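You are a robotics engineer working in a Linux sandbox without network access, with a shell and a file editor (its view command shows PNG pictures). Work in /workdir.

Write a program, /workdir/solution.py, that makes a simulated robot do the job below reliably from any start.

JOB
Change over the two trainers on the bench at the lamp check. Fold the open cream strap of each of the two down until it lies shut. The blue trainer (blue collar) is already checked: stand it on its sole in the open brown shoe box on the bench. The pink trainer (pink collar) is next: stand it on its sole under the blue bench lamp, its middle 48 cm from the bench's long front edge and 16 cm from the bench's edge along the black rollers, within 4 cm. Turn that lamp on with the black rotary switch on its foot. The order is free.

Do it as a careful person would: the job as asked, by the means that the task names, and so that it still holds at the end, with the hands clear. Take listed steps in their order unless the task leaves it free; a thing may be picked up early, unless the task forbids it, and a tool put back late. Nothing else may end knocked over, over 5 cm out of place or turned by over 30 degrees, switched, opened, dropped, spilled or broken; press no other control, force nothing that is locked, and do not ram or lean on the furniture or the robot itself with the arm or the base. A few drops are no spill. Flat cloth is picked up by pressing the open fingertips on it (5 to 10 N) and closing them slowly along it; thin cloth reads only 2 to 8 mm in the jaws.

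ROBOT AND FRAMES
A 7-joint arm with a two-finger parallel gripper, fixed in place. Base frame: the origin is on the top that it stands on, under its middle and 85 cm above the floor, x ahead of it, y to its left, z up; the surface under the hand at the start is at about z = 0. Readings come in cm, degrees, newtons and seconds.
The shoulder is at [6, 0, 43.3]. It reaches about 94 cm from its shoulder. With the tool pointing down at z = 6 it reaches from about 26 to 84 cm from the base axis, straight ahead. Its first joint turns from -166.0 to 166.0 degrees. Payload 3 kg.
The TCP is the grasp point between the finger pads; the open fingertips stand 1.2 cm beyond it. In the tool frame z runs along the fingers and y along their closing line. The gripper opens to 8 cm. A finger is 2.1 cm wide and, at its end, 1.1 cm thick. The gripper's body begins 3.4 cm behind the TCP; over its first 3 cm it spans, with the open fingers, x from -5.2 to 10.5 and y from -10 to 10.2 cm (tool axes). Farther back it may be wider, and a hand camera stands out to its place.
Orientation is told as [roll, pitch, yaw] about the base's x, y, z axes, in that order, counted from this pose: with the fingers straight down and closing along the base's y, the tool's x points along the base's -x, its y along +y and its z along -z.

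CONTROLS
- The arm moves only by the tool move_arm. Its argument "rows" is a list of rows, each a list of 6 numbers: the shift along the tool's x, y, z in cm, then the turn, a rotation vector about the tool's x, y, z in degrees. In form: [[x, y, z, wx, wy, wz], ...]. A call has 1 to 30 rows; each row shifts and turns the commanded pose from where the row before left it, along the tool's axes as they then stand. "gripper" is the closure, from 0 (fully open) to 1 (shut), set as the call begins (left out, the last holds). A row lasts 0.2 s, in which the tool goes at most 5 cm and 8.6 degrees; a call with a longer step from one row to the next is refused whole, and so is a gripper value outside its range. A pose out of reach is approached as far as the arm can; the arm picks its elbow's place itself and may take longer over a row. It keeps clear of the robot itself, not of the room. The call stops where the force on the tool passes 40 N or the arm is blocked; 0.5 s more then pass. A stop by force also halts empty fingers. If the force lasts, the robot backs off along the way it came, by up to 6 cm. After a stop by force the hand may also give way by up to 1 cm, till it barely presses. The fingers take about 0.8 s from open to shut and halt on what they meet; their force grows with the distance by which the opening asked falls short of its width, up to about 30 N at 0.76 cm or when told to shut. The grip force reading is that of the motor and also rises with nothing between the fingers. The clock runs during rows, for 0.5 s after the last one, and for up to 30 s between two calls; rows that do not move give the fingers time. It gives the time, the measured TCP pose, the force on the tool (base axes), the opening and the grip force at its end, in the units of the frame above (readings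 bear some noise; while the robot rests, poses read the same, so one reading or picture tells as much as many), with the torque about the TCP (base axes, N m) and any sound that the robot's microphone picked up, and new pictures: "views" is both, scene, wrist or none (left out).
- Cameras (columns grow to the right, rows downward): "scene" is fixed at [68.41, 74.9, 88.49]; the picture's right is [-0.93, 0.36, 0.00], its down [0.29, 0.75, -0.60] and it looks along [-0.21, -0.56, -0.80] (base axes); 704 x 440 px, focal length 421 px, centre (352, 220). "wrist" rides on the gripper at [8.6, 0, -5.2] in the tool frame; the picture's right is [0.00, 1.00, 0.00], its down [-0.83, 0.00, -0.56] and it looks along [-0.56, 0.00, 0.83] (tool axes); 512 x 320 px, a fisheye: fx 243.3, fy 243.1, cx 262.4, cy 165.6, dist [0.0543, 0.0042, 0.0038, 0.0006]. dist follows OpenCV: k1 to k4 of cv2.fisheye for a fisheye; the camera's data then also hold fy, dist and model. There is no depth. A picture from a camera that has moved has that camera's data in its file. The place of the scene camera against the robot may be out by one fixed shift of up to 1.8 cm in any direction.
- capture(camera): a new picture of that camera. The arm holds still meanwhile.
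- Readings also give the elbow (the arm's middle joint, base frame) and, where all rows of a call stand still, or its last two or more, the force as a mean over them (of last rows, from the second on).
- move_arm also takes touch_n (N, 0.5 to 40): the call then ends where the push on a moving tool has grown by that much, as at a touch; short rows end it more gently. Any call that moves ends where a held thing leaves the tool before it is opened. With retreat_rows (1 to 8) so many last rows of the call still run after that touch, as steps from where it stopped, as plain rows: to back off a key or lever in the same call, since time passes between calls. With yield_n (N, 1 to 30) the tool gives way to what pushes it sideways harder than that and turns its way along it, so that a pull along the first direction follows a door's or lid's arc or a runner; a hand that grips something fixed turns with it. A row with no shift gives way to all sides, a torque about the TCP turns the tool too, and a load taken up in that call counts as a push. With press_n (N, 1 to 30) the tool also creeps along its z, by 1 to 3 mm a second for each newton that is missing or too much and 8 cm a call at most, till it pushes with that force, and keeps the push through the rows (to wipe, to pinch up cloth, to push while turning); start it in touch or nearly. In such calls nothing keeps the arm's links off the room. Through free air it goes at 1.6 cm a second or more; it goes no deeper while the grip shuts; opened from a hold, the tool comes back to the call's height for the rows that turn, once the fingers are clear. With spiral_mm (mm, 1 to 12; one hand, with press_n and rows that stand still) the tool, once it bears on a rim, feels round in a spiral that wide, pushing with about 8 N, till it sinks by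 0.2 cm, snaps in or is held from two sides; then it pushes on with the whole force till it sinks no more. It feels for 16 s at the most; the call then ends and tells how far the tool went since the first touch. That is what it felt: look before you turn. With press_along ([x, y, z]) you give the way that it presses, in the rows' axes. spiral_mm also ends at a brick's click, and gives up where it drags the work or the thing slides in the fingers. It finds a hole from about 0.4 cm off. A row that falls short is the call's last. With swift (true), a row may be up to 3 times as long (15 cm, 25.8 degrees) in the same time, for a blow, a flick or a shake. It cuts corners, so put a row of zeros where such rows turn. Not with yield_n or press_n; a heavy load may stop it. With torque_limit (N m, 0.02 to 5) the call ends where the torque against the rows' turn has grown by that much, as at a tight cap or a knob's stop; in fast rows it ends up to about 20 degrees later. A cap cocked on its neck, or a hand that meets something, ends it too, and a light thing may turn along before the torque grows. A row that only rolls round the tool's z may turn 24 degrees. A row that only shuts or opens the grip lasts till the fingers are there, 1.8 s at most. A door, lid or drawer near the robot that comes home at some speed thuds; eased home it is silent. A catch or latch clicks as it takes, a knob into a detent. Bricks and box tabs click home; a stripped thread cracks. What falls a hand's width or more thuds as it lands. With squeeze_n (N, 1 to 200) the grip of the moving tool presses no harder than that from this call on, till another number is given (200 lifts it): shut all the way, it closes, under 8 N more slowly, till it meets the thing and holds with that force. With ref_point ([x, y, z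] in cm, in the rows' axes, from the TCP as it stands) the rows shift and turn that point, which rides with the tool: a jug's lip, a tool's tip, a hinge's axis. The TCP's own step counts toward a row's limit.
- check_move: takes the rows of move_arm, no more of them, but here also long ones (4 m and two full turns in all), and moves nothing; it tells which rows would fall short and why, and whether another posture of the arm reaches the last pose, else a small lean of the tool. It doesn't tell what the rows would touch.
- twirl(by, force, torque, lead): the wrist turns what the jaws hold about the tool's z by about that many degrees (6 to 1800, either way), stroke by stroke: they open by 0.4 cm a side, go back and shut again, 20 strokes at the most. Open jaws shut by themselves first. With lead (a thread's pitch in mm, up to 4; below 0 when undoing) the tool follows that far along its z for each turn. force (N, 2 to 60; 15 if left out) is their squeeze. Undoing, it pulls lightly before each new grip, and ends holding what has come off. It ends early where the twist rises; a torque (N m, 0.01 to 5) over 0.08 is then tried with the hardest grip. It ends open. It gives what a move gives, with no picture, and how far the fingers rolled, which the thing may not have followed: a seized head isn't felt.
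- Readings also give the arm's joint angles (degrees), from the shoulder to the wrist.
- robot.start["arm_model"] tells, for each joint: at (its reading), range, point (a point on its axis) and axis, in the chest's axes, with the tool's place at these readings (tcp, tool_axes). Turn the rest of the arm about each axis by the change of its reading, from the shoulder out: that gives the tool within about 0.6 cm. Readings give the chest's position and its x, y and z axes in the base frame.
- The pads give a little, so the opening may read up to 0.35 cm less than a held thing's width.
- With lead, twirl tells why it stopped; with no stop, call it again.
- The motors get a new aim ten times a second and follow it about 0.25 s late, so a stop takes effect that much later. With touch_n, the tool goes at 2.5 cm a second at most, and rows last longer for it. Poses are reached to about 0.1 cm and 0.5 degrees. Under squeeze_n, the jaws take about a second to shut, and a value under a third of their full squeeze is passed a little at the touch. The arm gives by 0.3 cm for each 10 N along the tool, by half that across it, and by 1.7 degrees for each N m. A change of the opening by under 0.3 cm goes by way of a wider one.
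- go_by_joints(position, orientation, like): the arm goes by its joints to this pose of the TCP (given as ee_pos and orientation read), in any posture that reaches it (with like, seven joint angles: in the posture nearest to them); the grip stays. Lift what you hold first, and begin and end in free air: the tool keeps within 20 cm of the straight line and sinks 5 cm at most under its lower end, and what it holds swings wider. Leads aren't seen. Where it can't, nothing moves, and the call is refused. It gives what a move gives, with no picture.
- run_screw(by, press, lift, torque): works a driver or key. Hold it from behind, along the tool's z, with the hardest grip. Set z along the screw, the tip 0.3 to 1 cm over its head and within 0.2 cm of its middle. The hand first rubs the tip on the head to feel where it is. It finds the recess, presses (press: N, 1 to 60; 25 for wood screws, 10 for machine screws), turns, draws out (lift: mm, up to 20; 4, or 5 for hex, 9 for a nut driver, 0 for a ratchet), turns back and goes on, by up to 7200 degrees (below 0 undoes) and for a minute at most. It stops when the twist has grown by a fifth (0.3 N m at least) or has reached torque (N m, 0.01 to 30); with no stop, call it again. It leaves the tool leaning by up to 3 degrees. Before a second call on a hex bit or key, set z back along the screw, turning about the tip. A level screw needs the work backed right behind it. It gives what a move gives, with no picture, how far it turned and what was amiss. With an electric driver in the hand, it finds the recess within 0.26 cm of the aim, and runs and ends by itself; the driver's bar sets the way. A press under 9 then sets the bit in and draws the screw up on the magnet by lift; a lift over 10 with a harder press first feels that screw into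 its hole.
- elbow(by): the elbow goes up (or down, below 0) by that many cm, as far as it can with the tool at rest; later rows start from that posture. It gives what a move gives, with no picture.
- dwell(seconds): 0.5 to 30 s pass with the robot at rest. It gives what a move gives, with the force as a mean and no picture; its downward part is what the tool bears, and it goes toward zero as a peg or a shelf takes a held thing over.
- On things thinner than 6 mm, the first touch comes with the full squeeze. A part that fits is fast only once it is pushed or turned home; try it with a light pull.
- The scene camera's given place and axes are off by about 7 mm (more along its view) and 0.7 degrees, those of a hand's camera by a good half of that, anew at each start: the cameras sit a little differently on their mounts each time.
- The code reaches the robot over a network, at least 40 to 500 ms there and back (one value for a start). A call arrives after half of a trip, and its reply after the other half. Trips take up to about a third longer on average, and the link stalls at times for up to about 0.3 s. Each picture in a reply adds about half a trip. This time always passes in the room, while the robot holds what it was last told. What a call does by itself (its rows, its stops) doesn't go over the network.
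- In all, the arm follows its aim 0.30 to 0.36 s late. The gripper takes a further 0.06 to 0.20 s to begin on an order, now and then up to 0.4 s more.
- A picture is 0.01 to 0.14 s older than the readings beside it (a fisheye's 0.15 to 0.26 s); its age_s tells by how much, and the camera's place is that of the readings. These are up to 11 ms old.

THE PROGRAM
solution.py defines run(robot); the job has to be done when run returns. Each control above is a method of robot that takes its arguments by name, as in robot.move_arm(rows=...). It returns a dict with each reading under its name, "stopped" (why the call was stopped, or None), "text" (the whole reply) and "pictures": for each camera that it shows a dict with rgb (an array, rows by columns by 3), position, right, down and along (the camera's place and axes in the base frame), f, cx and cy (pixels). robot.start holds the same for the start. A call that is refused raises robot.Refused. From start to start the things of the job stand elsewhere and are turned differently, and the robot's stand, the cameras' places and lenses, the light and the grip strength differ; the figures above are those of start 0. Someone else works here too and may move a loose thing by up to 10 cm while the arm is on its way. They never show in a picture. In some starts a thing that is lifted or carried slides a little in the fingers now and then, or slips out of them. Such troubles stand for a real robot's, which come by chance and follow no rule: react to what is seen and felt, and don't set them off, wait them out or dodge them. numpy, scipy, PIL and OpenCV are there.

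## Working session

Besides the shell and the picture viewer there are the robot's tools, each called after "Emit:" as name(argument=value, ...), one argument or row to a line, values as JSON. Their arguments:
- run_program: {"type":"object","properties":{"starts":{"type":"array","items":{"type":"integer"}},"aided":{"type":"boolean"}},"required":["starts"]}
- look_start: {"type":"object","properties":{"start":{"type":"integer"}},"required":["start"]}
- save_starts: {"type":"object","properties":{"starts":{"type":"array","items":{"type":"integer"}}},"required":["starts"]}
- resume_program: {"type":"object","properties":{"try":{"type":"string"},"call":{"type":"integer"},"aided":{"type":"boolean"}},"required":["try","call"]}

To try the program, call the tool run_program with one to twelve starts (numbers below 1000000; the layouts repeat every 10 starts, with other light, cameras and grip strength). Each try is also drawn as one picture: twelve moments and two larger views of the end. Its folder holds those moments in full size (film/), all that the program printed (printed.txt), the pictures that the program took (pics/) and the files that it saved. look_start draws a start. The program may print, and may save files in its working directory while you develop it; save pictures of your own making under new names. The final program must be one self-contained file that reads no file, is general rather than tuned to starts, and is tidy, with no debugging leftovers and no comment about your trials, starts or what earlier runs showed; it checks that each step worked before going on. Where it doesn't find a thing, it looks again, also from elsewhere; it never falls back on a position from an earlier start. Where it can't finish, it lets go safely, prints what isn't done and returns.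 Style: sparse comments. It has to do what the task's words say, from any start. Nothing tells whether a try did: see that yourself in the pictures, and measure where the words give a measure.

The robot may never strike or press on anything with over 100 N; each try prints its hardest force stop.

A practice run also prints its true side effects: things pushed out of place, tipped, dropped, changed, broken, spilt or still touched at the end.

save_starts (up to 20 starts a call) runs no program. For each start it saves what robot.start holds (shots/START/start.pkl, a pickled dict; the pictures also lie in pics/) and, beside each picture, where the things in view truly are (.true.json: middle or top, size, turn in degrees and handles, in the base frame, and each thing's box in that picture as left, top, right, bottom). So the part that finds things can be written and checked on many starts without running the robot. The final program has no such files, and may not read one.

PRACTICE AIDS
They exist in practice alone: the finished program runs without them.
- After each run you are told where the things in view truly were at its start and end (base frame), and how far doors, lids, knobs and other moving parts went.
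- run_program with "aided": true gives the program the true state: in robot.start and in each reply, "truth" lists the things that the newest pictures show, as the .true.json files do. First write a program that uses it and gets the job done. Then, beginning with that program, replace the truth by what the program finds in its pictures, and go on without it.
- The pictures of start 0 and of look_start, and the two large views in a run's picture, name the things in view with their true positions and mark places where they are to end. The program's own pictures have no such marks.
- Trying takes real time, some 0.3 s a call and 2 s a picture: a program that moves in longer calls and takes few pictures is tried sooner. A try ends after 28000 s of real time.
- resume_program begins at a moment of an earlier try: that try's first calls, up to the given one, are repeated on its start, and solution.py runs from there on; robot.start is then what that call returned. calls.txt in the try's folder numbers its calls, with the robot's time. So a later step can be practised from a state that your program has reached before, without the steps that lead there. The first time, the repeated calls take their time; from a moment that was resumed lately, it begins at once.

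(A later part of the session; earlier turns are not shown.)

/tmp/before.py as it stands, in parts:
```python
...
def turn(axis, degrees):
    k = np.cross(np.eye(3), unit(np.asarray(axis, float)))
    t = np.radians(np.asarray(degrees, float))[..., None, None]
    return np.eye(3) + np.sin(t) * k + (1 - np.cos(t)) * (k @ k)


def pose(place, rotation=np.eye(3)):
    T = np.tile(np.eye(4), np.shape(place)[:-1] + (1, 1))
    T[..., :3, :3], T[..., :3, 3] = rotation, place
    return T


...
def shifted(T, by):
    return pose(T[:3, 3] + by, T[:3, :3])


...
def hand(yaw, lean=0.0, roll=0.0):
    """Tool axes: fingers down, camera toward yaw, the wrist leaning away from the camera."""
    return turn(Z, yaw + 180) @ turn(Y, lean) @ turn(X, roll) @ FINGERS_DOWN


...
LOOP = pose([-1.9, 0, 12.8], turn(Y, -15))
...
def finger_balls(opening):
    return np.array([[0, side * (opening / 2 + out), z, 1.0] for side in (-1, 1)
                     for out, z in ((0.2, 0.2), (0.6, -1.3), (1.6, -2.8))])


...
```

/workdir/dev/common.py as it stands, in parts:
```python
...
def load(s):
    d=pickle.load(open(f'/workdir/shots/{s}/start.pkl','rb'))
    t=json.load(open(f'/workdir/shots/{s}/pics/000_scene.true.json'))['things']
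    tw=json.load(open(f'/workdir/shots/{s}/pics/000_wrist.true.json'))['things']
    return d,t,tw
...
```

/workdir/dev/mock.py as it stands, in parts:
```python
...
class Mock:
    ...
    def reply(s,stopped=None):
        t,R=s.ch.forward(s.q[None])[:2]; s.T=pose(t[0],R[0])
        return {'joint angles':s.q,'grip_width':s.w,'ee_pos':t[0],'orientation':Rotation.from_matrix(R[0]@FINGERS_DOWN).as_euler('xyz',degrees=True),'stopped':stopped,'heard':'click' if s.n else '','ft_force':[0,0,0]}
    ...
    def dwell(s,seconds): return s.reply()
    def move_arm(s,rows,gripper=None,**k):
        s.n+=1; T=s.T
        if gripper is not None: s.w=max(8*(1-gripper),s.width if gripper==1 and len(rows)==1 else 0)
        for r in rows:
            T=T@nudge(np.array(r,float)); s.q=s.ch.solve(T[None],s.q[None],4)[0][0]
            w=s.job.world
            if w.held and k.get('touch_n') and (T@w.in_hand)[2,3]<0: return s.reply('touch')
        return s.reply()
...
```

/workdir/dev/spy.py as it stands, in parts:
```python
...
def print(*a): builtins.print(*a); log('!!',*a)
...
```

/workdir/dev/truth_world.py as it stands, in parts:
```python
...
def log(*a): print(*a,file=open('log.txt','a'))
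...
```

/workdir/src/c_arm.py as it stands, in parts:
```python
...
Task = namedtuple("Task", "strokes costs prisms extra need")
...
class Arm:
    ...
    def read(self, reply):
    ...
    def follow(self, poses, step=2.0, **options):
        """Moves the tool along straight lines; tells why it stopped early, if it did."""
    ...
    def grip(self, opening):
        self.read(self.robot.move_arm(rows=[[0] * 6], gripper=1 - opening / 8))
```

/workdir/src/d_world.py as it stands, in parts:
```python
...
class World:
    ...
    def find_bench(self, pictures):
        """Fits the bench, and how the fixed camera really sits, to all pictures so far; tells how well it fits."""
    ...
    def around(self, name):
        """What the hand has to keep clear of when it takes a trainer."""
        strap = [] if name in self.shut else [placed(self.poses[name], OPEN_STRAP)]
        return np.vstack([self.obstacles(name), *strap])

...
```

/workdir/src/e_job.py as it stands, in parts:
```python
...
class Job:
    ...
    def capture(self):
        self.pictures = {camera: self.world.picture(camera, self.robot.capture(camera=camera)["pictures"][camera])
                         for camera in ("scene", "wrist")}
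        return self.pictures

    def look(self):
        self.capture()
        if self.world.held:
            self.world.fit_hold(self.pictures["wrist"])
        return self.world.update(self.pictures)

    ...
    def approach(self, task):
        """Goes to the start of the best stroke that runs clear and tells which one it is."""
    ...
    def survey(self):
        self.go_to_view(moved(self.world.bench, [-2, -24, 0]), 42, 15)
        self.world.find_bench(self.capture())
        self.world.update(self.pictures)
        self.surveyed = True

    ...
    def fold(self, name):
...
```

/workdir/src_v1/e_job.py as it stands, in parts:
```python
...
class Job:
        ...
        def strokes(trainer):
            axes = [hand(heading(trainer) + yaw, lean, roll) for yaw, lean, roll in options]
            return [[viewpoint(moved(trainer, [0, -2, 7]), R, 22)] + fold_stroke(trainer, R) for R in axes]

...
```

```bash
cd /workdir; dev/brief 032_start61 150 | grep -v "move n[0-9]* .* w0.0[0-9]* *$" | grep -v "^ look$" | head -110
```

```text
 look | blue wrist [-14.6 -44.4] 141 t0 s0.55 E0.3/-2/t0 | pink wrist [-13.4 -17.8] 114 t0 s0.72 E0.3/-1/t0 | box wrist [ 15.4 -14.8] 158 t0 s0.45 E0.
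SURVEY
 look | blue wrist [-14.6 -44.3] 142 t0 s0.68 E0.3/-1/t0 | pink wrist [-13.4 -17.7] 114 t0 s0.73 E0.3/-0/t0 | box wrist [ 15.3 -14.8] 157 t0 s0.51 E0.
FOLD blue
 look | blue wrist [-14.5 -44.2] 142 t0 s0.72 E0.2/-1/t0 | pink wrist [-13.4 -17.5] 113 t0 s0.49 E0.2/-1/t0
 look | blue wrist [-14.6 -44.2] 142 t0 s0.65 E0.2/-2/t0
 22 47.3 move n6 [-16.2 -44.5 12. ] F[-2.6, 1.3, 2.5] w0.0 click s 6: touch 
 look | blue wrist [-14.5 -44.3] 143 t0 s0.66 E0.2/-1/t0 | pink wrist [-13.5 -17.5] 114 t0 s0.57 E0.2/-1/t0
FIND box
 look | blue wrist [-14.6 -44.] 143 t0 s0.64 E0.2/0/t0 | pink wrist [-13.6 -17.5] 114 t0 s0.59 E0.1/-1/t0 | box wrist [ 14.9 -14.5] 157 t0 s0.46 E0.1/
REACH_FOR blue box
 look | blue wrist [-14.6 -44.4] 143 t0 s0.56 E0.2/-0/t0
 grasp (([-1.9, 0. , 13.1]), ([-0.5, 0. , -0.9]), (0.6, 2.6)) cpu9
PICK blue
 38 82.5 move n1 [-13.1 -45.1 16. ] F[-0.5, 0.4, 0.4] w5.52 
 39 85.1 move n8 [-13.1 -45.5 13.2] F[-0.7, -0.1, -0.1] w5.52 
 40 87.0 move n1 [-13.1 -45.5 13.2] F[-1.9, 0.0, 1.8] w1.17 
 41 88.8 move n4 [-13.2 -45.5 14.4] F[-0.8, 0.0, -1.9] w1.17 
 look | blue HELD [-14.5 -44.4 1.3] 142 t1 E0.3/-1/t0| box wrist [ 15.7 -14.4] 158 t0 s0.30 E0.8/1/t0
SET_DOWN box
 look | blue HELD [ 15.2 -13.2 17.4] 146 t1 E0.3/-0/t1| box wrist [ 15.4 -14.8] 158 t0 s0.32 E0.5/1/t0
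 54 112.0 move n1 [ 16.5 -14.7 30.6] F[0.3, 0.5, -2.0] w1.17 
 55 120.2 move n29 [ 16.8 -14.7 13.7] F[0.0, 0.4, -2.1] w1.17 s 28: touch 
 56 121.8 move n1 [ 16.9 -14.7 13.8] F[-0.5, 0.0, 0.6] w5.55 
 57 125.2 move n12 [ 16.8 -14.8 30.5] F[0.1, 0.2, -0.6] w5.55 
FIND blue
 look | blue wrist [ 15.3 -13.3] 146 t0 s0.74 E0.5/-0/t0 | pink wrist [-13.7 -17.5] 114 t0 s0.55 E0.1/0/t0 | box wrist [ 15. -14.5] 157 t0 s0.41
FOLD pink
REACH_FOR pink aside
 look| pink wrist [-13.4 -17.7] 115 t0 s0.66 E0.2/0/t0 | box wrist [ 15.4 -14.7] 157 t0 s0.35
 grasp (([-1.9, 0. , 12.9]), ([ 0.3, 0. , -1. ]), (0.6, 2.6)) cpu17
PICK pink
 71 168.7 move n1 [-12.9 -19.2 17.9] F[0.1, -0.4, 1.2] w5.55 
 72 171.7 move n10 [-12.6 -19.4 12.9] F[-0.9, 0.8, 0.3] w5.55 
 73 173.3 move n1 [-12.5 -19.5 13.2] F[1.8, -1.0, 2.3] w1.23 s 1: the force on the tool passed its limit at 40 N (the readings are from af
 74 175.1 move n4 [-12.7 -19.4 14.3] F[0.9, -0.3, 1.1] w1.22 
 look| pink HELD [-13.3 -18.1 0.4] 115 t2 E0.5/0/t1
SET_DOWN aside
 look| pink HELD [-22. -14. 4.] 150 t0 E10.1/37/t0
 80 182.9 move n1 [-20.3 -14.7 17.8] F[-0.3, 0.0, 0.1] w1.2 
 81 186.4 move n11 [-20.4 -14.6 12.6] F[-0.2, 0.2, 0.4] w1.2 s 11: touch 
 82 188.0 move n1 [-20.4 -14.6 12.6] F[0.3, -1.1, 0.6] w5.55 
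 83 189.8 move n4 [-20.3 -14.7 17.8] F[-0.6, -0.1, -0.3] w5.55 
FIND pink
 look| pink wrist [-13.6 -18.4] 111 t0 s0.69 E0.3/-1/t0
FOLD pink
REACH_FOR pink aside
 look| pink wrist [-13.6 -18.4] 112 t0 s0.66 E0.2/-0/t0
 grasp (([-1.9, 0. , 12.9]), ([ 0.3, 0. , -1. ]), (0.6, 2.6)) cpu16
PICK pink
 91 218.8 move n1 [-12.9 -20.2 17.9] F[0.2, -0.5, 0.3] w5.55 
 92 222.1 move n11 [-12.9 -20.2 12.9] F[-0.2, 0.9, 0.4] w5.55 
 93 223.9 move n1 [-12.8 -20.2 13.2] F[0.1, -1.9, 6.4] w0.68 
 94 225.7 move n4 [-13. -20.1 14.1] F[-0.4, 0.1, -2.0] w0.67 
 look| pink HELD [-13.6 -18.8 1.2] 112 t2 E0.4/-0/t1
SET_DOWN aside
 look| pink HELD [-21.9 -18.2 3.9] 150 t1 E0.4/-0/t1
 100 233.1 move n1 [-20.3 -18.6 16.9] F[0.3, 0.2, -1.8] w0.67 
 101 235.9 move n11 [-20.3 -18.6 13.2] F[-0.2, -0.2, -2.2] w0.67 s 10: touch 
 102 237.7 move n1 [-20.3 -18.6 13.2] F[-0.3, -0.3, -0.4] w5.5 
 103 239.4 move n3 [-20.4 -18.6 17.2] F[-0.3, 0.1, -1.6] w5.5 
FIND pink
 look| pink wrist [-22. -18.] 149 t0 s0.72 E0.2/-1/t0 | box wrist [ 15.5 -14.7] 157 t0 s0.32
FOLD pink
 look| pink wrist [-22.1 -18.] 149 t0 s0.72 E0.2/-1/t0 | box wrist [ 15.5 -14.7] 157 t0 s0.33
 look| pink wrist [-22.2 -18.] 149 t0 s0.55 E0.2/-2/t0
 121 274.7 move n6 [-23.8 -18.5 12.1] F[-1.2, 0.7, 3.3] w0.01 click s 6: touch 
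 look| pink wrist [-22.3 -18.7] 149 t0 s0.67 E0.3/-1/t0
SWITCH_ON
 125 280.7 move n1 [-18.4 -14.8 21.7] F[0.3, -0.4, -0.6] w8.01 
 look| pink scene [-22.3 -18.7] 149 t0 s0.68 E0.3/-1/t0
 133 299.9 move n19 [-12.7 -65.3 5.5] F[0.9, 0.4, 0.9] w8.01 
 134 301.9 move n5 [-13. -65.3 5.5] F[0.8, 0.0, 1.0] w8.01 
 135 303.8 move n4 [-13.3 -65.3 5.5] F[0.1, 0.4, 0.1] w8.01 
 136 305.4 move n3 [-13.4 -65.3 5.5] F[0.7, 0.1, -0.2] w8.01 
 137 307.2 move n4 [-13.7 -65.3 5.5] F[1.0, 0.8, -0.4] w8.01 
 138 308.8 move n3 [-13.8 -65.3 5.5] F[3.2, 1.0, 0.5] w8.01 
 139 310.9 move n5 [-14.2 -65.4 5.5] F[1.2, 1.8, 1.7] w8.01 
 140 312.5 move n3 [-14.3 -65.3 5.6] F[3.1, 1.5, 3.5] w8.01 
 141 314.5 move n5 [-14.6 -65.2 5.4] F[3.7, 3.1, 2.5] w8.01 click 
 142 316.7 move n6 [-14.4 -65.3 7.8] F[0.5, -0.7, -0.4] w8.01 
 143 318.4 move n3 [-12.8 -61.4 10.5] F[0.1, 0.4, 0.5] w8.01 
CHECK_LAMP
 look| pink scene [-22.3 -18.7] 149 t0 s0.68 E0.3/-1/t0
REACH_FOR pink lamp
 look| pink wrist [-22.3 -18.7] 149 t0 s0.69 E0.3/-1/t0
 grasp (([-6. , 0. , 9.1]), ([ 0.2, -0. , -1. ]), (4.8, 6.6)) cpu11
PICK pink
 154 348.5 move n1 [-17.1 -21.7 16.1] F[0.6, -0.6, -0.4] w8.01 
 155 352.5 move n15 [-17.2 -21.7 9. ] F[0.1, 0.9, -0.5] w8.01 
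 156 354.7 move n1 [-17.2 -21.7 9. ] F[0.9, 0.1, -0.5] w5.67 
 157 356.5 move n4 [-17.1 -21.8 10.6] F[-0.2, 0.9, -2.6] w5.67 
 look| pink HELD [-22. -19.1 1.4] 150 t4 E0.3/-0/t7
SET_DOWN lamp
 look| pink HELD [-16. -48.3 4. ] -121 t0 E0.5/-0/t3
 165 368.6 move n1 [-12.9 -42.4 12.9] F[0.8, -0.2, -1.8] w5.67 
 166 371.6 move n12 [-13. -42.4 9.1] F[0.6, -0.4, -2.6] w5.67 s 11: touch 
 167 373.2 move n1 [-12.9 -42.4 9.1] F[-0.3, -0.4, -0.3] w8.0 
 168 374.9 move n3 [-13. -42.4 13.1] F[0.4, -0.5, 0.0] w8.0 
FIND pink
 look| pink wrist [-15.8 -47.6] -120 t0 s0.64 E0.3/-1/t0
INSPECT
FIND blue
 look | blue wrist [ 15.3 -13.4] 146 t0 s0.73 E0.5/-0/t0| box wrist [ 15. -14.5] 157 t0 s0.46
FIND pink
 look| pink wrist [-15.9 -47.6] -120 t0 s0.64 E0.3/-1/t0
cpu 108.171631847
```

```bash
cd /workdir; cat > solution.py <<'EOF'
def run(robot):
    s = robot.start
    print({k: s[k] for k in ("t", "ee_pos", "orientation", "ft_force", "grip_width", "grasp_force", "stopped") if k in s}, s.get("heard"))
    for c in ("scene", "wrist"):
        o = robot.capture(camera=c)
    for t in o.get("truth", []):
        if t["name"] == "left trainer":
            print({k: v for k, v in t.items() if k in ("centre", "yaw", "tilt")})
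EOF
dev/brief 032_start64 150 | grep -v "move n[0-9]* .* w0.0[0-9]* *$" | grep -v "^ look$" | grep -B12 -A6 '!!' | head -70
```

```text
REACH_FOR blue aside
 look | blue wrist [-13. -52.2] 179 t0 s0.54 E0.3/-1/t0
 grasp (([-1.9, 0. , 13. ]), ([ 0.2, 0.3, -0.9]), (0.6, 2.6)) cpu7
PICK blue
 12 36.5 move n1 [-11.2 -52.1 15.9] F[0.0, 0.4, 1.2] w5.53 
 13 38.8 move n6 [-11.1 -52.3 13. ] F[-0.1, 0.4, 0.1] w5.53 
 14 40.7 move n1 [-11.1 -52.3 13. ] F[0.4, -1.9, 2.2] w1.55 
 15 42.7 move n4 [-11.1 -52. 14.4] F[0.3, 0.7, -1.8] w1.54 
 look | blue HELD [-13.1 -52.1 1.6] 178 t2 E0.1/-2/t2
SET_DOWN aside
 19 55.7 go_b n0 [ -7.6 -33.1 30.3] F[0.0, -0.6, 0.4] w0.0 the held thing left the tool; the commanded pose is now the measured one
 20 57.8 move n1 [ -7.6 -33.2 30.3] F[-1.1, -0.1, 0.3] w8.0 
!! the blue trainer slipped out of the fingers
 look | blue wrist [-10. -45.5] -153 t0 s0.58 E0.3/-1/t0
FOLD blue
 look | blue wrist [-10. -45.3] -153 t0 s0.66 E0.1/-1/t0 | pink wrist [ -9.6 -22.3] 61 t0 s0.49 E0.1/-1/t0
 look | blue wrist [-10.1 -45.4] -153 t0 s0.48 E0.1/-1/t0
 44 110.5 move n6 [-10. -47.3 11.7] F[0.5, 0.4, 0.4] w0.01 click 
 look | blue wrist [ -9.7 -45.5] -155 t0 s0.61 E0.1/-0/t0 | pink wrist [ -9.6 -22.3] 62 t0 s0.48 E0.1/-0/t0
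--
REACH_FOR pink lamp
 look| pink wrist [-18.1 -18.4] 149 t0 s0.68 E0.2/-1/t0 | box wrist [ 16.2 -14.] 173 t0 s0.36
 grasp (([-6. , 0. , 9.1]), ([ 0.2, -0. , -1. ]), (4.8, 6.6)) cpu26
PICK pink
 154 400.9 move n1 [-13. -21.4 16.1] F[1.2, 0.7, -0.8] w7.96 
 155 405.0 move n15 [-13. -21.6 9.1] F[-1.1, 0.6, 0.3] w7.96 
 156 407.4 move n1 [-13. -21.6 9.1] F[0.4, 0.9, -0.1] w5.63 
 157 409.3 move n4 [-13.1 -21.5 10.6] F[-0.4, -0.3, -2.7] w5.63 
 look| pink HELD [-18.5 -18.3 1.6] 150 t1 E0.3/1/t0
SET_DOWN lamp
 160 415.0 go_b n0 [-10.5 -33.1 11.5] F[0.2, 1.2, 2.3] w0.79 the held thing left the tool; the commanded pose is now the measured one
 161 416.9 move n1 [-10.4 -33.2 11.5] F[0.0, -0.5, 0.4] w7.99 
!! the pink trainer slipped out of the fingers
 look| pink wrist [-15.6 -25.9] 135 t0 s0.53 E0.2/1/t0 | box wrist [ 16.4 -13.9] 173 t0 s0.31
REACH_FOR pink lamp
 look| pink wrist [-15.8 -26.] 134 t0 s0.70 E0.3/-0/t0
 grasp (([-1.9, 0. , 13.1]), ([ 0.5, -0. , -0.9]), (0.6, 2.6)) cpu25
PICK pink
 168 453.8 move n1 [-14.3 -27.3 16.1] F[-0.5, -0.2, 0.1] w5.51 
```

Emit:
resume_program(
  try="031_start61",
  call=48,
  aided=true,
)

```text
start 61: the program ran to its end; ended at 99 s after 2 calls; force stops 0; side effects: shoe is still touched; picture: runs/033_start61/film.png
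truly, at the start (base frame, cm): hook-and-loop strap middle [33.0, 34.5, 9.6], turned to 110.1 degrees (shut 0.0, open 120.0); left trainer middle [33.4, 27.6, 6.6], turned -172.0 degrees; box top [33.7, 69.4, 0.5], turned 22.0 degrees; hook-and-loop strap middle [18.5, 53.5, 9.6], turned to 110.1 degrees (shut 0.0, open 120.0); left trainer middle [15.5, 47.2, 6.6], turned 159.0 degrees; bench UV spot top [36.8, 22.6, 0.0], turned -135.0 degrees; bench lamp switch middle [51.6, 7.8, 4.3], turned to 0.0 degrees (shut 0.0, open 60.0); conveyor speed switch middle [38.9, 58.8, 34.0], turned to 0.0 degrees (shut 0.0, open 60.0); ledge lamp switch middle [38.9, 58.8, 42.5], turned to 60.0 degrees (shut 0.0, open 60.0); conveyor stop button middle [44.0, 63.9, 34.0], slid to -0.0 (shut 0.0, open 0.4); heater switch middle [44.0, 63.9, 42.5], turned to 60.0 degrees (shut 0.0, open 60.0); shoe box middle [33.7, 69.4, 7.6], turned 22.0 degrees; conveyor start button middle [49.1, 69.0, 34.0], slid to -0.0 (shut 0.0, open 0.4); main switch middle [49.1, 69.0, 42.5], turned to 60.0 degrees (shut 0.0, open 60.0)
truly, at the end (base frame, cm): hook-and-loop strap middle [35.1, 32.5, 27.4], turned to -0.0 degrees (shut 0.0, open 120.0); left trainer middle [34.5, 32.1, 24.7], turned -128.0 degrees; box top [33.7, 69.4, 0.5], turned 22.0 degrees; hook-and-loop strap middle [18.5, 53.5, 9.6], turned to 110.1 degrees (shut 0.0, open 120.0); left trainer middle [15.5, 47.2, 6.6], turned 159.0 degrees; bench UV spot top [36.8, 22.6, 0.0], turned -135.0 degrees; bench lamp switch middle [51.6, 7.8, 4.3], turned to 0.0 degrees (shut 0.0, open 60.0); conveyor speed switch middle [38.9, 58.8, 34.0], turned to 0.0 degrees (shut 0.0, open 60.0); ledge lamp switch middle [38.9, 58.8, 42.5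], turned to 60.0 degrees (shut 0.0, open 60.0); lid middle [56.9, 17.3, 14.4], turned -135.0 degrees; conveyor stop button middle [44.0, 63.9, 34.0], slid to -0.0 (shut 0.0, open 0.4); heater switch middle [44.0, 63.9, 42.5], turned to 60.0 degrees (shut 0.0, open 60.0); water bottle middle [56.9, 17.3, 7.4], turned -135.0 degrees; conveyor roller middle [54.1, 30.2, -1.7], turned to 0.0 degrees (shut 0.0, open 360.0); conveyor start button middle [49.1, 69.0, 34.0], slid to -0.0 (shut 0.0, open 0.4); conveyor roller middle [57.7, 33.8, -1.7], turned to 0.0 degrees (shut 0.0, open 360.0)
truly, parts that move: hook-and-loop strap turns from 0 (shut) to 120 (open) degrees: 110.1 at the start, 110.1 to 110.1 on the way, 110.1 at the end; hook-and-loop strap turns from 0 (shut) to 120 (open) degrees: 110.1 at the start, 110.1 to 110.1 on the way, 110.1 at the end; bench lamp switch turns from 0 (shut) to 60 (open) degrees: 0 at the start, 0 to 0 on the way, 0 at the end; conveyor speed switch turns from 0 (shut) to 60 (open) degrees: 0 at the start, 0 to 0 on the way, 0 at the end; ledge lamp switch turns from 0 (shut) to 60 (open) degrees: 60 at the start, 60 to 60 on the way, 60 at the end; conveyor stop button slides from 0 (shut) to 4 (open) mm: -0 at the start, -0 to -0 on the way, -0 at the end; heater switch turns from 0 (shut) to 60 (open) degrees: 60 at the start, 60 to 60 on the way, 60 at the end; conveyor start button slides from 0 (shut) to 4 (open) mm: -0 at the start, -0 to -0 on the way, -0 at the end
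{'t': 98.0, 'ee_pos': [36.3, 33.65, 31.01], 'orientation': [-17.5, -13.6, -37.6], 'ft_force': [-0.6, -0.4, -1.3], 'grip_width': 1.57, 'grasp_force': 26.4, 'stopped': None} None
{'centre': [34.5, 32.1, 24.7], 'yaw': -128.0, 'tilt': 3}
{'centre': [15.5, 47.2, 6.6], 'yaw': 159.0, 'tilt': 0}
```

```bash
cd /workdir; dev/build; cat src/d_look.py | cut -c1-140 | head -120; ls dev
```

```text
# ---------------------------------------------------------------- looks of the things

LIGHT, DARK, BROWN, GREEN, YELLOW, BLUE, PINK, VIOLET = range(8)
BORDER = np.dtype([("place", "3f4"), ("side", "3f4"), ("normal", "3f4"), ("behind", "3f4"),
                   ("width", "f4"), ("colour", "i4")])


def border(corners, normal, colour, width, spacing, smooth=False):
    """Spots along a line on a surface that shows a colour to the line's left, for that width at least."""
    corners = np.array(corners, float)
    way = np.r_[0, np.cumsum(np.linalg.norm(np.diff(corners, axis=0), axis=1))]
    steps = np.linspace(0, way[-1], int(way[-1] / spacing) + 2)
    line = CubicSpline(way, corners)(steps) if smooth else np.array([np.interp(steps, way, c) for c in corners.T]).T
    spots = np.zeros(len(line) - 1, BORDER)
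    spots["place"] = (line[1:] + line[:-1]) / 2
    spots["normal"] = normal(spots["place"]) if callable(normal) else normal
    spots["side"] = unit(np.cross(spots["normal"], np.diff(line, axis=0)))
    spots["width"], spots["colour"] = width, colour
    return spots


def patch(middle, right, up, colour, width, spacing, sides="brtl"):
    """The bottom, right, top and left borders of a rectangle, given by its middle and half sides."""
    corners = np.array(middle) + np.array([[-1, -1], [1, -1], [1, 1], [-1, 1], [-1, -1]]) @ np.array([right, up])
    return np.concatenate([border(corners[k:k + 2], unit(np.cross(right, up)), colour, width, spacing)
                           for k in range(4) if "brtl"[k] in sides])


def disc(middle, right, up, colour, width, spacing):
    angles = np.linspace(0, 2 * np.pi, 17)[:, None]
    return border(middle + np.cos(angles) * right + np.sin(angles) * up, unit(np.cross(right, up)), colour, width, spacing)


def outline(middle, half, colour, width, spacing):
    """The edges of a block of one colour; each counts only where the face behind it is turned away."""
    faces = [(out, np.cross(Z, out), Z) for out in (X, Y, -X, -Y)] + [(Z, X, Y)]
    spots = np.concatenate([patch(middle + out * half, right * half, up * half, colour, width, spacing)
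                            for out, right, up in faces])
    spots["behind"] = -spots["side"]
    spots["side"] = unit(spots["side"] - spots["normal"])
    spots["normal"] *= 5
    return spots


def carried(T, spots):
    spots = spots.copy()
    spots["place"] = moved(T, spots["place"])
    for way in ("side", "normal", "behind"):
        spots[way] = spots[way] @ T[:3, :3].T
    return spots


def with_mirror(spots):
    return np.concatenate([spots, carried(np.diag([1.0, -1, 1, 1]), spots)])


def trainer_look(collar_colour):
    def outward(places):
        return unit(places - np.clip(places, [-7.5, 0, 3], [7, 0, 3]))

    def sideways(places):
        return unit(outward(places) * [1, 1, 0] + 0.15 * Z)

    collar = [[-2.2, 0, 12.1], [-2.7, 1.7, 11.1], [-4.5, 2.4, 10.2], [-7.3, 2.8, 9.6], [-9.5, 2.1, 10.3], [-10.6, 0, 11]]
    tongue = [[-3.7, 2.35, 10], [-1.6, 2.25, 9.5], [0.3, 1.9, 8.6], [4.7, 1.7, 6.9]]
    lace_panel = [[5.6, 3.4, 5.35], [1, 3.4, 6.7], [-3.9, 3.1, 8.1]]
    vamp = [[5.85, 0, 6.55], [5.7, 1.9, 6.3], [5.7, 3.3, 5.4]]
    toe = [[8, 3.3, 4.2], [10.1, 1.8, 4.7], [10.7, 0, 4.6]]
    sole = [[-10.7, 0, 3.3], [-9, 2.4, 3.8], [-5.5, 3.3, 4], [-2.3, 3.7, 2.8], [3.4, 4.3, 2.65], [7, 4.1, 3.1]]
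    return with_mirror(np.concatenate([
        border(collar, Z, collar_colour, 1.2, 0.5, True), border(tongue, outward, LIGHT, 1.0, 0.7, True),
        border(lace_panel, outward, LIGHT, 1.0, 0.8, True), border(vamp, outward, LIGHT, 0.8, 0.5, True),
        border(toe, outward, LIGHT, 1.6, 0.5, True), border(sole, sideways, LIGHT, 1.6, 1.0, True)]))


def flank_look(colour):
    """What a trainer shows besides when it lies on its side."""
    panel = [[-6.1, 3.4, 4.2], [-6.1, 3.4, 5.3], [5.5, 3.9, 4.2], [5.5, 4.2, 2.7], [0, 4, 2.2], [-3.2, 3.7, 2.5]]
    heel = [[-3.8, 2.4, 9.8], [-3.9, 2.9, 7.3], [-6.2, 2.9, 7.7], [-8.5, 2.3, 8]]
    sole = [[5.7, 4.6, 0.2], [2.2, 4.7, 0.4], [0.3, 4.3, 0.1], [-8.9, 3.3, 0.2]]
    return with_mirror(np.concatenate([border(panel, Y, colour, 1.4, 0.6), border(heel, Y, DARK, 1.0, 0.5),
                                       border(sole, Y, LIGHT, 0.5, 0.8)]))


def strap_look():
    """The two edges of a shut strap where it crosses the dark tongue."""
    middle = HINGE + 3.44 * Y
    arc = [middle + 3.65 * (np.cos(a) * STRAP_UP + np.sin(a) * Y) for a in np.linspace(-0.5, 0.5, 7)]
    return np.concatenate([border(line, lambda places: unit(places - middle), LIGHT, 0.8, 0.3)
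                           for line in (arc + 1.1 * HINGE_AXIS, arc[::-1] - 1.1 * HINGE_AXIS)])


def bench_look():
    return np.concatenate([
        border([[20, 0.2, 0], [-70, 0.2, 0]], Z, LIGHT, 4, 2.5),
        border([[-70, 0.3, 0], [20, 0.3, 0]], Z, GREEN, 4, 2.5),
        border([[0, -29, 0], [0, -85, 0]], Z, DARK, 4, 1.2),
        border([[28, -29, 0], [5, -29, 0]], Z, DARK, 3, 1.5),
        border([[6, -85, 0], [28, -85, 0]], Z, DARK, 3, 1.5),
        outline([2.1, -28.4, 2.55], [1.5, 0.6, 2.55], YELLOW, 1.2, 1.0),
        *[disc(np.array([x, -26.7, z]), -1.7 * X, 1.7 * Z, DARK, 1.5, 1.0)
          for x, z in ((11.6, 34), (11.6, 42.5), (18.8, 42.5))]])


def lamp_look():
    return np.concatenate([
        patch([0, 0.05, 4.3], -3.4 * X, 3.95 * Z, LIGHT, 0.9, 0.7, "rtl"),
        disc(KNOB + 0.4 * Y, -1.5 * X, 1.5 * Z, DARK, 1.2, 0.6)])


def fingers_look(opening):
    """The borders of the dark finger pads, in the tool frame."""
    y = opening / 2
    return with_mirror(np.concatenate([
        border([[1.0, y + 0.83, 0.95], [1.05, y + 0.81, -0.6]], X, LIGHT, 0.25, 0.05),
        border([[1.06, y + 0.7, -0.63], [-0.62, y + 0.7, -0.62]], -Z, LIGHT, 0.25, 0.15),
        border([[1.0, y + 0.05, 0.95], [1.0, y + 0.8, 0.95]], X, LIGHT, 0.25, 0.15)]))


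def box_look():
arm0.py
brief
build
bundle.py
calib.pkl
calib.py
common.py
data.py
dv.py
final_v1.py
hull.py
knobfit.py
knobplan.py
knobplan2.py
knobplan3.py
lampfit.py
lg
lib0.py
main1.py
main2.py
main3.py
main4.py
mock.py
preset.py
probe_r.py
refine.py
replay.py
spy.py
sub.py
t_b8.py
t_box.py
t_box2.py
t_box3.py
t_cab.py
t_fold.py
t_fold2.py
t_grasp.py
t_hit.py
t_hit2.py
t_hit3.py
t_hold2.py
t_lie.py
t_lug.py
t_mount.py
t_over.py
t_rec.py
t_right.py
t_side.py
t_start.py
t_surv.py
t_trap.py
t_why.py
tmp.py
truth_world.py
```

```bash
cd /workdir; cat dev/preset.py; cat dev/sub.py; cat dev/t_lie.py | head -40; sed -n 1,60p dev/mock.py | cut -c1-200
```

```text
_survey=Job.survey
def survey(j):
    w=j.world; w.shut|={'blue','pink'}; w.lit=True; w.fallen.add('pink'); j.arm.grip(8.0); _survey(j)
Job.survey=survey
def sub(f,a,b,n=1):
    f='/workdir/src/'+f+'.py' if '/' not in f else f
    s=open(f).read(); assert a in s,(f,a); open(f,'w').write(s.replace(a,b,n))
def between(f,a,b,new):
    f='/workdir/src/'+f+'.py'; s=open(f).read(); i=s.index(a); j=s.index(b,i) if b else len(s); open(f,'w').write(s[:i]+new+s[j:])
exec(open('/workdir/dev/t_side.py').read().split("if __name__=='__main__':\n    w,e,p=state('019_start24',24,160)")[0])
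rec=pickle.load(open('/workdir/runs/019_start24/rec.pkl','rb')); print([(e['n'],e['cam'][0]) for e in rec if e['n']>150][:40])
def draw(p,spots,T,k=3):
    im=cv2.resize(np.clip(p.data['rgb']*1.1,0,255).astype(np.uint8),None,fx=k,fy=k,interpolation=cv2.INTER_CUBIC)
    st,wt=p.contrast(spots,[T],.5)
    px=lambda P:((p.pixels(moved(inverse(p.camera)@T,P))+.5)*k).astype(int)
    for a,b,s_,w_ in zip(px(spots['place']),px(spots['place']+.4*spots['side']),st[0],wt[0]):
        if w_>.3: c=(0,255,0) if s_>.3 else (255,0,0); cv2.circle(im,a.tolist(),2,c,-1); cv2.line(im,a.tolist(),b.tolist(),c,1)
    c=px([0,0,6]); x,y=int(np.clip(c[0]-330,0,im.shape[1]-660)),int(np.clip(c[1]-270,0,im.shape[0]-540)); return im[y:y+540,x:x+660].copy()
if __name__=='__main__':
  ims=[]
  for e in [e for e in rec if e['n']>156][:24]:
    w,e,p=state('019_start24',24,e['n']); T=[T for T in truepose(e['truth']) if T[2,2]<.5]
    if not T: continue
    T=T[0]; spots=np.concatenate([w.look_of('pink'),flank_look(PINK)]); s,F=settle(p,spots,T,[1,1,1,6,6,6])
    st=search(p,w.look_of('pink'),w.places('pink',p),FLAT)
    print(e['n'],e['cam'],'true %.2f fit %.2f err %.1f'%(likeness([p],spots,[T])[0],s,apart(F,T)),'standing %.2f'%st[0])
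    if e["n"] in(160,166,169,172,175,181): ims.append(draw(p,spots,F))
  sheet(ims,3,'/workdir/viz/a.png')
exec(open('/workdir/dev/data.py').read())
exec(compile(open('/workdir/src/e_job.py').read(),'e_job','exec'))
import time
class Mock:
    class Refused(Exception): pass
    def __init__(s,start):
        s.start=start; s.ch=Chain(start); s.q=np.array(start['joint angles'],float); s.w=8; s.n=0; s.swings=0; s.least=9; s.notes=[]
        s.start=dict(start,**s.reply())
    def reply(s,stopped=None):
        t,R=s.ch.forward(s.q[None])[:2]; s.T=pose(t[0],R[0])
        return {'joint angles':s.q,'grip_width':s.w,'ee_pos':t[0],'orientation':Rotation.from_matrix(R[0]@FINGERS_DOWN).as_euler('xyz',degrees=True),'stopped':stopped,'heard':'click' if s.n else '','f
    def go_by_joints(s,position,orientation,like): s.q=np.array(like); s.swings+=1; return s.reply()
    def dwell(s,seconds): return s.reply()
    def move_arm(s,rows,gripper=None,**k):
        s.n+=1; T=s.T
        if gripper is not None: s.w=max(8*(1-gripper),s.width if gripper==1 and len(rows)==1 else 0)
        for r in rows:
            T=T@nudge(np.array(r,float)); s.q=s.ch.solve(T[None],s.q[None],4)[0][0]
            w=s.job.world
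            if w.held and k.get('touch_n') and (T@w.in_hand)[2,3]<0: return s.reply('touch')
        return s.reply()
def mock(s,blue,pink,box):
    r=Mock(load(s)[0]); j=Job(r); r.job=j; w=j.world; B=truebench(s); r.width=0
    w.bench=B; w.poses=dict(lamp=B@pose(LAMP_FOOT),blue=blue,pink=pink,box=box)
    j.capture=lambda:{}; j.pictures={'wrist':None}; w.find_bench=lambda p:True; w.fit_lamp=lambda p:None; w.fit_hold=lambda p:w.poses.update({w.held:footing(j.arm.pose@w.in_hand)})
    def update(p): w.lost=set(); return {n:'wrist' for n in COLOURS}
    w.update=update; w.strap_likeness=lambda *a:1; w.glow=lambda p:1
    def timed(o,name):
        f=getattr(o,name)
        def g(*a):
            t=time.process_time(); n=r.swings; held=w.held
            if name=='pick': r.width=np.mean(a[1].widths); r.notes.append('G%.0f/%.0f,%.0f,%.0f'%(r.width,*(a[1].pose[:3,2]*10)[:2],a[1].pose[0,0]))
            try: return f(*a)
            finally:
                b=inverse(B)@w.poses[held] if held else None
                r.notes.append(f"{name[:4]}{'>'+a[0]+'(%.0f,%.0f,%.0f)'%(*b[:2,3],heading(b)) if name=='set_down' else ''} {time.process_time()-t:.0f}s/{r.swings-n}")
        setattr(o,name,g)
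    for n in('survey','fold','switch_on','reach_for','pick','set_down','stand_up'): timed(j,n)
    f=j.planner.route
    def route(*a):
        o=f(*a)
        if o is None: r.notes.append('NOROUTE')
        return o
    j.planner.route=route
    globals()['print']=lambda *a:r.notes.append('!!'+str(a[0]))
    t=time.process_time()
    try: j.work()
    except Trouble as e: r.notes.append('FAIL '+str(e))
    del globals()['print']
    print(s,'OK' if not j.steps() else 'UNDONE',f'{time.process_time()-t:.0f}s/{r.swings}',' '.join(r.notes),flush=True)
    return j
if __name__=='__main__':
  for s in map(int,sys.argv[2:]):
    L={n:T for _,T,n in LAY[s%10]}
    if sys.argv[1]=='r':
        g=np.random.default_rng(s); B=truebench(s)
        while True:
            P=[g.uniform([-24,-56,0],[-6,-32,360]),g.uniform([-24,-22,0],[-8,-7,360]),g.uniform([12,-15,0],[19.5,-8,180])]; b,p,x=[B@level(*v) for v in P]
            ball=lambda T:(riding_balls(T,TRAINER_BALLS)[None,:,:3],TRAINER_BALLS[:,3])
            if gaps(*ball(b),np.vstack([placed(p,TRAINER+OPEN_STRAP),placed(x,BOX),placed(B,BENCH[4:])])).min()>1.5 and gaps(*ball(p),placed(x,BOX)).min()>1.5: break
```

```bash
cd /workdir; grep -n "def truepose" -A12 dev/*.py | cut -c1-220 | head -20; cat dev/data.py | cut -c1-220; grep -n "def state" -A10 dev/t_side.py | cut -c1-220; python - <<'EOF'
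import pickle
r=pickle.load(open('/workdir/runs/019_start24/rec.pkl','rb'))
print([t for t in r[-1]['truth'] if t['name']=='left trainer'])
EOF
ls runs/*/rec.pkl | wc -l; df -h /workdir | tail -1
```

```text
dev/t_side.py:2:def truepose(truth,near=None):
dev/t_side.py-3-    """full poses of the trainers from their straps"""
dev/t_side.py-4-    out=[]
dev/t_side.py-5-    for t in truth:
dev/t_side.py-6-        if t['name']!='left trainer': continue
dev/t_side.py-7-        S=[s for s in truth if 'strap' in s['name'] and np.linalg.norm(np.subtract(s['pivot'],t['centre']))<5]
dev/t_side.py-8-        if not S: continue
dev/t_side.py-9-        s=S[0]; c=np.array(t['centre'])
dev/t_side.py-10-        R=Rotation.align_vectors([np.array(s['axis'])*10,np.subtract(s['pivot'],c)],[HINGE_AXIS*10,HINGE-[0,0,6.62]])[0].as_matrix()
dev/t_side.py-11-        out.append(pose(c-R@[0,0,6.62],R))
dev/t_side.py-12-    return out
dev/t_side.py-13-def rect(p,T,y,k=45):
dev/t_side.py-14-    x,z=np.meshgrid(np.arange(-14,13.5,1/k),np.arange(15,-1.5,-1/k)); P=np.stack([x,np.full_like(x,y),z],-1)
exec(open('/workdir/dev/calib.py').read().split("if __name__=='__main__':\n    C={}")[0])
CAL=pickle.load(open('/workdir/dev/calib.pkl','rb')); LAY={k:layout(k) for k in range(10)}
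def start_pics(starts=range(60),cams=('scene','wrist')):
    for s in starts:
        d=load(s)[0]; cen,rad=robot_balls(d)
        for cam in cams:
            p=Picture(d['pictures'][cam]); p.camera=p.given@nudge(CAL[s][cam]); p.cover(np.c_[cen[0],rad+.5] if cam=='scene' else np.c_[cen[0],rad][-6:]); yield s,cam,p
40
/dev/vda        252G  3.4G   78G   5% /Traceback (most recent call last):
  File "<stdin>", line 2, in <module>
FileNotFoundError: [Errno 2] No such file or directory: '/workdir/runs/019_start24/rec.pkl'
```

```bash
cd /workdir; cat > dev/t_loops.py <<'EOF'
import glob,re,sys
rows=[]
for f in sorted(glob.glob('/workdir/runs/0*/log.txt')):
    if int(f.split('/')[3][:3])<int(sys.argv[1]): continue
    L=open(f).read().split('\n')
    for i,l in enumerate(L):
        if l.startswith('  grasp') and '(0.6, 2.6)' in l and i+5<len(L):
            v=[float(x) for x in re.findall(r'-?\d+\.\d*',l)[:6]]
            M=[m for m in L[i+1:i+8] if ' move ' in m][:4]
            if len(M)<4: continue
            P=[[float(x) for x in re.findall(r'-?\d+\.\d*',m.split(' move ')[1])[:7]] for m in M]
            rows.append((v[3],v[4],v[2],P[1][2],P[2][2],P[2][5],P[2][6],P[3][6],f.split('/')[3],'STOP' if 'limit' in M[2] else '', 'touch' if 'changed' in M[1] else ''))
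for r in sorted(rows): print(*r)
EOF
python dev/t_loops.py 20
```

```text
-0.7 0.0 13.1 13.2 13.2 -0.8 1.2 1.2 026_start29  
-0.5 0.0 13.1 13.1 13.0 -0.5 1.21 1.21 029_start41  
-0.5 0.0 13.1 13.1 13.1 -0.2 1.18 1.18 029_start37  
-0.5 0.0 13.1 13.2 13.2 0.6 1.18 1.18 027_start37  
-0.5 0.0 13.1 13.2 13.2 1.8 1.17 1.17 032_start61  
-0.3 0.0 13.0 13.0 13.0 -0.8 1.18 1.18 026_start29  
-0.3 0.0 13.0 13.0 13.0 0.1 1.19 1.19 029_start39  
0.0 0.0 12.9 12.9 12.9 1.1 1.19 1.19 027_start29  
0.0 0.0 12.9 12.9 12.9 1.8 1.17 1.17 029_start39  
0.0 0.0 12.9 12.9 12.9 4.1 1.17 1.17 027_start24  
0.2 -0.7 13.1 13.1 13.1 -0.8 1.5 1.5 026_start32  
0.2 -0.5 13.1 13.1 13.1 -0.2 1.53 1.53 029_start42  
0.2 -0.3 13.0 12.9 13.0 1.1 1.65 1.61 029_start42  
0.2 -0.3 13.0 13.0 13.0 -0.1 1.62 1.62 029_start42  
0.2 -0.3 13.0 13.0 13.0 0.3 1.6 1.6 029_start42  
0.2 -0.3 13.0 13.0 13.1 0.7 1.56 1.55 030_start24  
0.2 0.3 13.0 13.0 13.0 0.6 1.54 1.54 029_start44  
0.2 0.3 13.0 13.0 13.0 2.2 1.55 1.54 032_start64  
0.2 0.5 13.1 12.9 12.9 0.5 1.61 1.6 025_start27  
0.2 0.5 13.1 13.0 13.0 0.0 1.56 1.56 026_start21  
0.2 0.5 13.1 13.1 13.1 0.8 1.51 1.51 026_start31  
0.2 0.5 13.1 13.2 13.2 2.0 1.57 1.56 027_start24  
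0.2 0.7 13.1 13.1 13.1 0.6 1.5 1.5 026_start24  
0.2 0.7 13.1 13.2 13.2 1.1 1.48 1.48 026_start34  
0.3 0.0 12.9 12.9 13.2 2.3 1.23 1.22 032_start61 STOP 
0.3 0.0 12.9 12.9 13.2 6.4 0.68 0.67 032_start61  
0.3 0.0 12.9 13.0 13.2 6.9 0.7 0.67 027_start22  
0.3 0.0 12.9 13.0 13.2 6.9 0.7 0.68 029_start41  
0.3 -0.0 13.0 13.0 13.0 -0.2 1.17 1.17 027_start36  
0.3 -0.0 13.0 13.0 13.1 1.4 1.17 1.17 029_start42  
0.3 -0.0 13.0 13.0 13.1 3.1 1.2 1.2 029_start46  
0.3 0.3 13.0 12.9 12.9 1.1 1.59 1.59 026_start38  
0.3 0.3 13.0 13.0 13.0 -0.1 1.57 1.57 026_start21  
0.3 0.3 13.0 13.0 13.0 0.5 1.64 1.6 025_start28  
0.5 -0.0 13.1 13.1 13.1 2.4 1.11 1.11 032_start64  
```

```bash
cd /workdir; python - <<'EOF'
import json
d=json.load(open('/workdir/shots/0/pics/000_scene.true.json')) if __import__('os').path.exists('/workdir/shots/0/pics/000_scene.true.json') else None
import glob
if d is None: d=json.load(open(glob.glob('/workdir/shots/0/**/*scene*.true.json',recursive=True)[0]))
L=d if isinstance(d,list) else d.get('things',d)
print([t for t in L if t['name']=='left trainer'][1])
EOF
cat > dev/x_probe.py <<'EOF'
def work(j):
    j.find_bench(); j.survey(); w,arm=j.world,j.arm; name='pink'
    j.fold(name)
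    for yaw in (90,0):
        axes=(LOOP[:3,:3] if yaw else np.eye(3))@hand(yaw,0)
        for z in (14.2,13.9,13.6,13.3,13.0,12.7,12.4,12.1,11.8):
            def task():
                S=[]
                for flip in (0,180):
                    g=pose(LOOP[:3,3]+(z-12.8)*LOOP[:3,2],axes@turn(Z,flip)); S.append([w.poses[name]@shifted(g,by*Z) for by in (17-z,1,0)])
                return Task(np.array(S),np.zeros(2),w.around(name),finger_balls(5.5),0.6)
            k=j.approach(task()); j.look(); s=task().strokes[k]
            arm.grip(5.5); arm.follow(s[:1]); st=arm.follow(s[1:],0.5,touch_n=4); z0=arm.pose[2,3]
            arm.read(j.robot.move_arm(rows=[[0]*6]*2,gripper=1,squeeze_n=6)); arm.read(j.robot.dwell(seconds=1.5)); w1,f1=arm.opening,arm.reply['ft_force']
            arm.read(j.robot.move_arm(rows=[[0]*6]*5,gripper=1,squeeze_n=200))
            print(yaw,z,'z0 %.2f'%z0,'touch' if st else '',w1,f1,'| full',arm.opening,arm.reply['ft_force'],'z %.2f'%arm.pose[2,3])
            arm.grip(5.5); arm.follow(s[:1])
Job.work=work
Job.steps=lambda j:{}
EOF
dev/build dev/x_probe.py
```

```text
{'name': 'left trainer', 'centre': [45.2, 25.7, 6.6], 'size': [23.6, 9.8, 13.3], 'yaw': -139.0, 'tilt': 0, 'foot_top_z': [0.0, 13.3], 'box': [328, 220, 392, 301]}
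```

Emit:
run_program(
  starts=[8],
  aided=true,
)

```text
start 8: the program ran to its end; ended at 400 s after 199 calls; force stops 1, the hardest at 40 N; side effects: none; picture: runs/034_start8/film.png
truly, at the start (base frame, cm): hook-and-loop strap middle [26.9, 43.6, 9.6], turned to 110.1 degrees (shut 0.0, open 120.0); left trainer middle [32.3, 39.4, 6.6], turned -123.0 degrees; box top [33.9, 72.1, 0.4], turned -135.0 degrees; hook-and-loop strap middle [11.3, 54.3, 9.6], turned to 110.1 degrees (shut 0.0, open 120.0); left trainer middle [16.0, 59.4, 6.6], turned -37.0 degrees; bench UV spot top [40.3, 26.2, 0.0], turned -135.0 degrees; bench lamp switch middle [55.1, 11.3, 4.3], turned to 0.0 degrees (shut 0.0, open 60.0)
truly, at the end (base frame, cm): left trainer middle [32.3, 39.4, 6.6], turned -123.0 degrees; box top [33.9, 72.1, 0.4], turned -135.0 degrees; hook-and-loop strap middle [16.1, 60.5, 9.4], turned to -0.0 degrees (shut 0.0, open 120.0); left trainer middle [16.5, 60.0, 6.6], turned -44.0 degrees; bench UV spot top [40.3, 26.2, 0.0], turned -135.0 degrees; bench lamp switch middle [55.1, 11.3, 4.3], turned to 0.0 degrees (shut 0.0, open 60.0); shoe box middle [33.9, 72.1, 7.5], turned -135.0 degrees; conveyor speed switch middle [42.5, 62.3, 34.0], turned to 0.0 degrees (shut 0.0, open 60.0); conveyor stop button middle [47.6, 67.4, 34.0], slid to -0.0 (shut 0.0, open 0.4); ledge lamp switch middle [42.5, 62.3, 42.5], turned to 60.0 degrees (shut 0.0, open 60.0); heater switch middle [47.6, 67.4, 42.5], turned to 60.0 degrees (shut 0.0, open 60.0); conveyor start button middle [52.6, 72.5, 34.0], slid to -0.0 (shut 0.0, open 0.4)
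truly, parts that move: hook-and-loop strap turns from 0 (shut) to 120 (open) degrees: 110.1 at the start, 110.1 to 110.1 on the way, 110.1 at the end; hook-and-loop strap turns from 0 (shut) to 120 (open) degrees: 110.1 at the start, 13.1 to 110.1 on the way, 13.1 at the end; bench lamp switch turns from 0 (shut) to 60 (open) degrees: 0 at the start, 0 to 0 on the way, 0 at the end; conveyor speed switch turns from 0 (shut) to 60 (open) degrees: 0 at the start, 0 to 0 on the way, 0 at the end; ledge lamp switch turns from 0 (shut) to 60 (open) degrees: 60 at the start, 60 to 60 on the way, 60 at the end; conveyor stop button slides from 0 (shut) to 4 (open) mm: -0 at the start, -0 to -0 on the way, -0 at the end; heater switch turns from 0 (shut) to 60 (open) degrees: 60 at the start, 60 to 60 on the way, 60 at the end; conveyor start button slides from 0 (shut) to 4 (open) mm: -0 at the start, -0 to -0 on the way, -0 at the end
90 14.2 z0 14.24  0.0 [-1.0, 1.1, 5.0] | full 0.0 [-0.2, 0.3, 5.3] z 14.44
90 13.9 z0 13.92  0.57 [-1.8, 1.5, 3.4] | full 0.0 [-1.9, 1.4, 1.7] z 14.45
90 13.6 z0 13.63  0.61 [-0.7, 0.5, -0.6] | full 0.61 [0.1, 0.5, -0.6] z 13.60
90 13.3 z0 13.35  0.71 [-0.5, 1.0, -0.5] | full 0.71 [1.3, 1.2, 0.1] z 13.31
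90 13.0 z0 13.01  0.75 [-0.2, 0.5, 0.3] | full 0.75 [0.3, -0.1, -0.5] z 13.21
90 12.7 z0 12.68  1.87 [0.5, 0.7, -0.4] | full 1.83 [-1.2, 0.9, 0.2] z 12.71
90 12.4 z0 12.41  1.87 [-0.4, 1.4, 0.9] | full 1.81 [-0.3, 1.0, 0.1] z 12.45
90 12.1 z0 12.15  1.84 [-0.7, 1.7, 1.5] | full 1.84 [-1.0, 1.5, 2.1] z 12.16
90 11.8 z0 11.86  2.37 [-0.6, 0.4, 2.9] | full 2.12 [0.9, -1.7, 7.6] z 12.18
0 14.2 z0 14.20  1.17 [-0.2, -1.1, 0.6] | full 1.14 [-0.7, 0.6, -0.2] z 14.17
0 13.9 z0 13.85  1.2 [-0.8, -0.6, -0.4] | full 1.14 [-0.8, -0.7, 0.3] z 13.81
0 13.6 z0 13.56  1.18 [-0.5, -1.7, -0.2] | full 1.15 [-2.0, 0.3, 0.0] z 13.53
0 13.3 z0 13.31  1.2 [-0.3, -0.6, -0.1] | full 1.15 [0.2, 0.3, 0.2] z 13.27
0 13.0 z0 12.92  1.19 [0.1, 1.5, 0.4] | full 1.14 [0.3, 0.3, -0.3] z 12.94
0 12.7 z0 12.78  1.19 [-2.0, -1.0, 4.9] | full 1.18 [-1.4, -0.6, 4.2] z 12.92
the arm found no clear way
```

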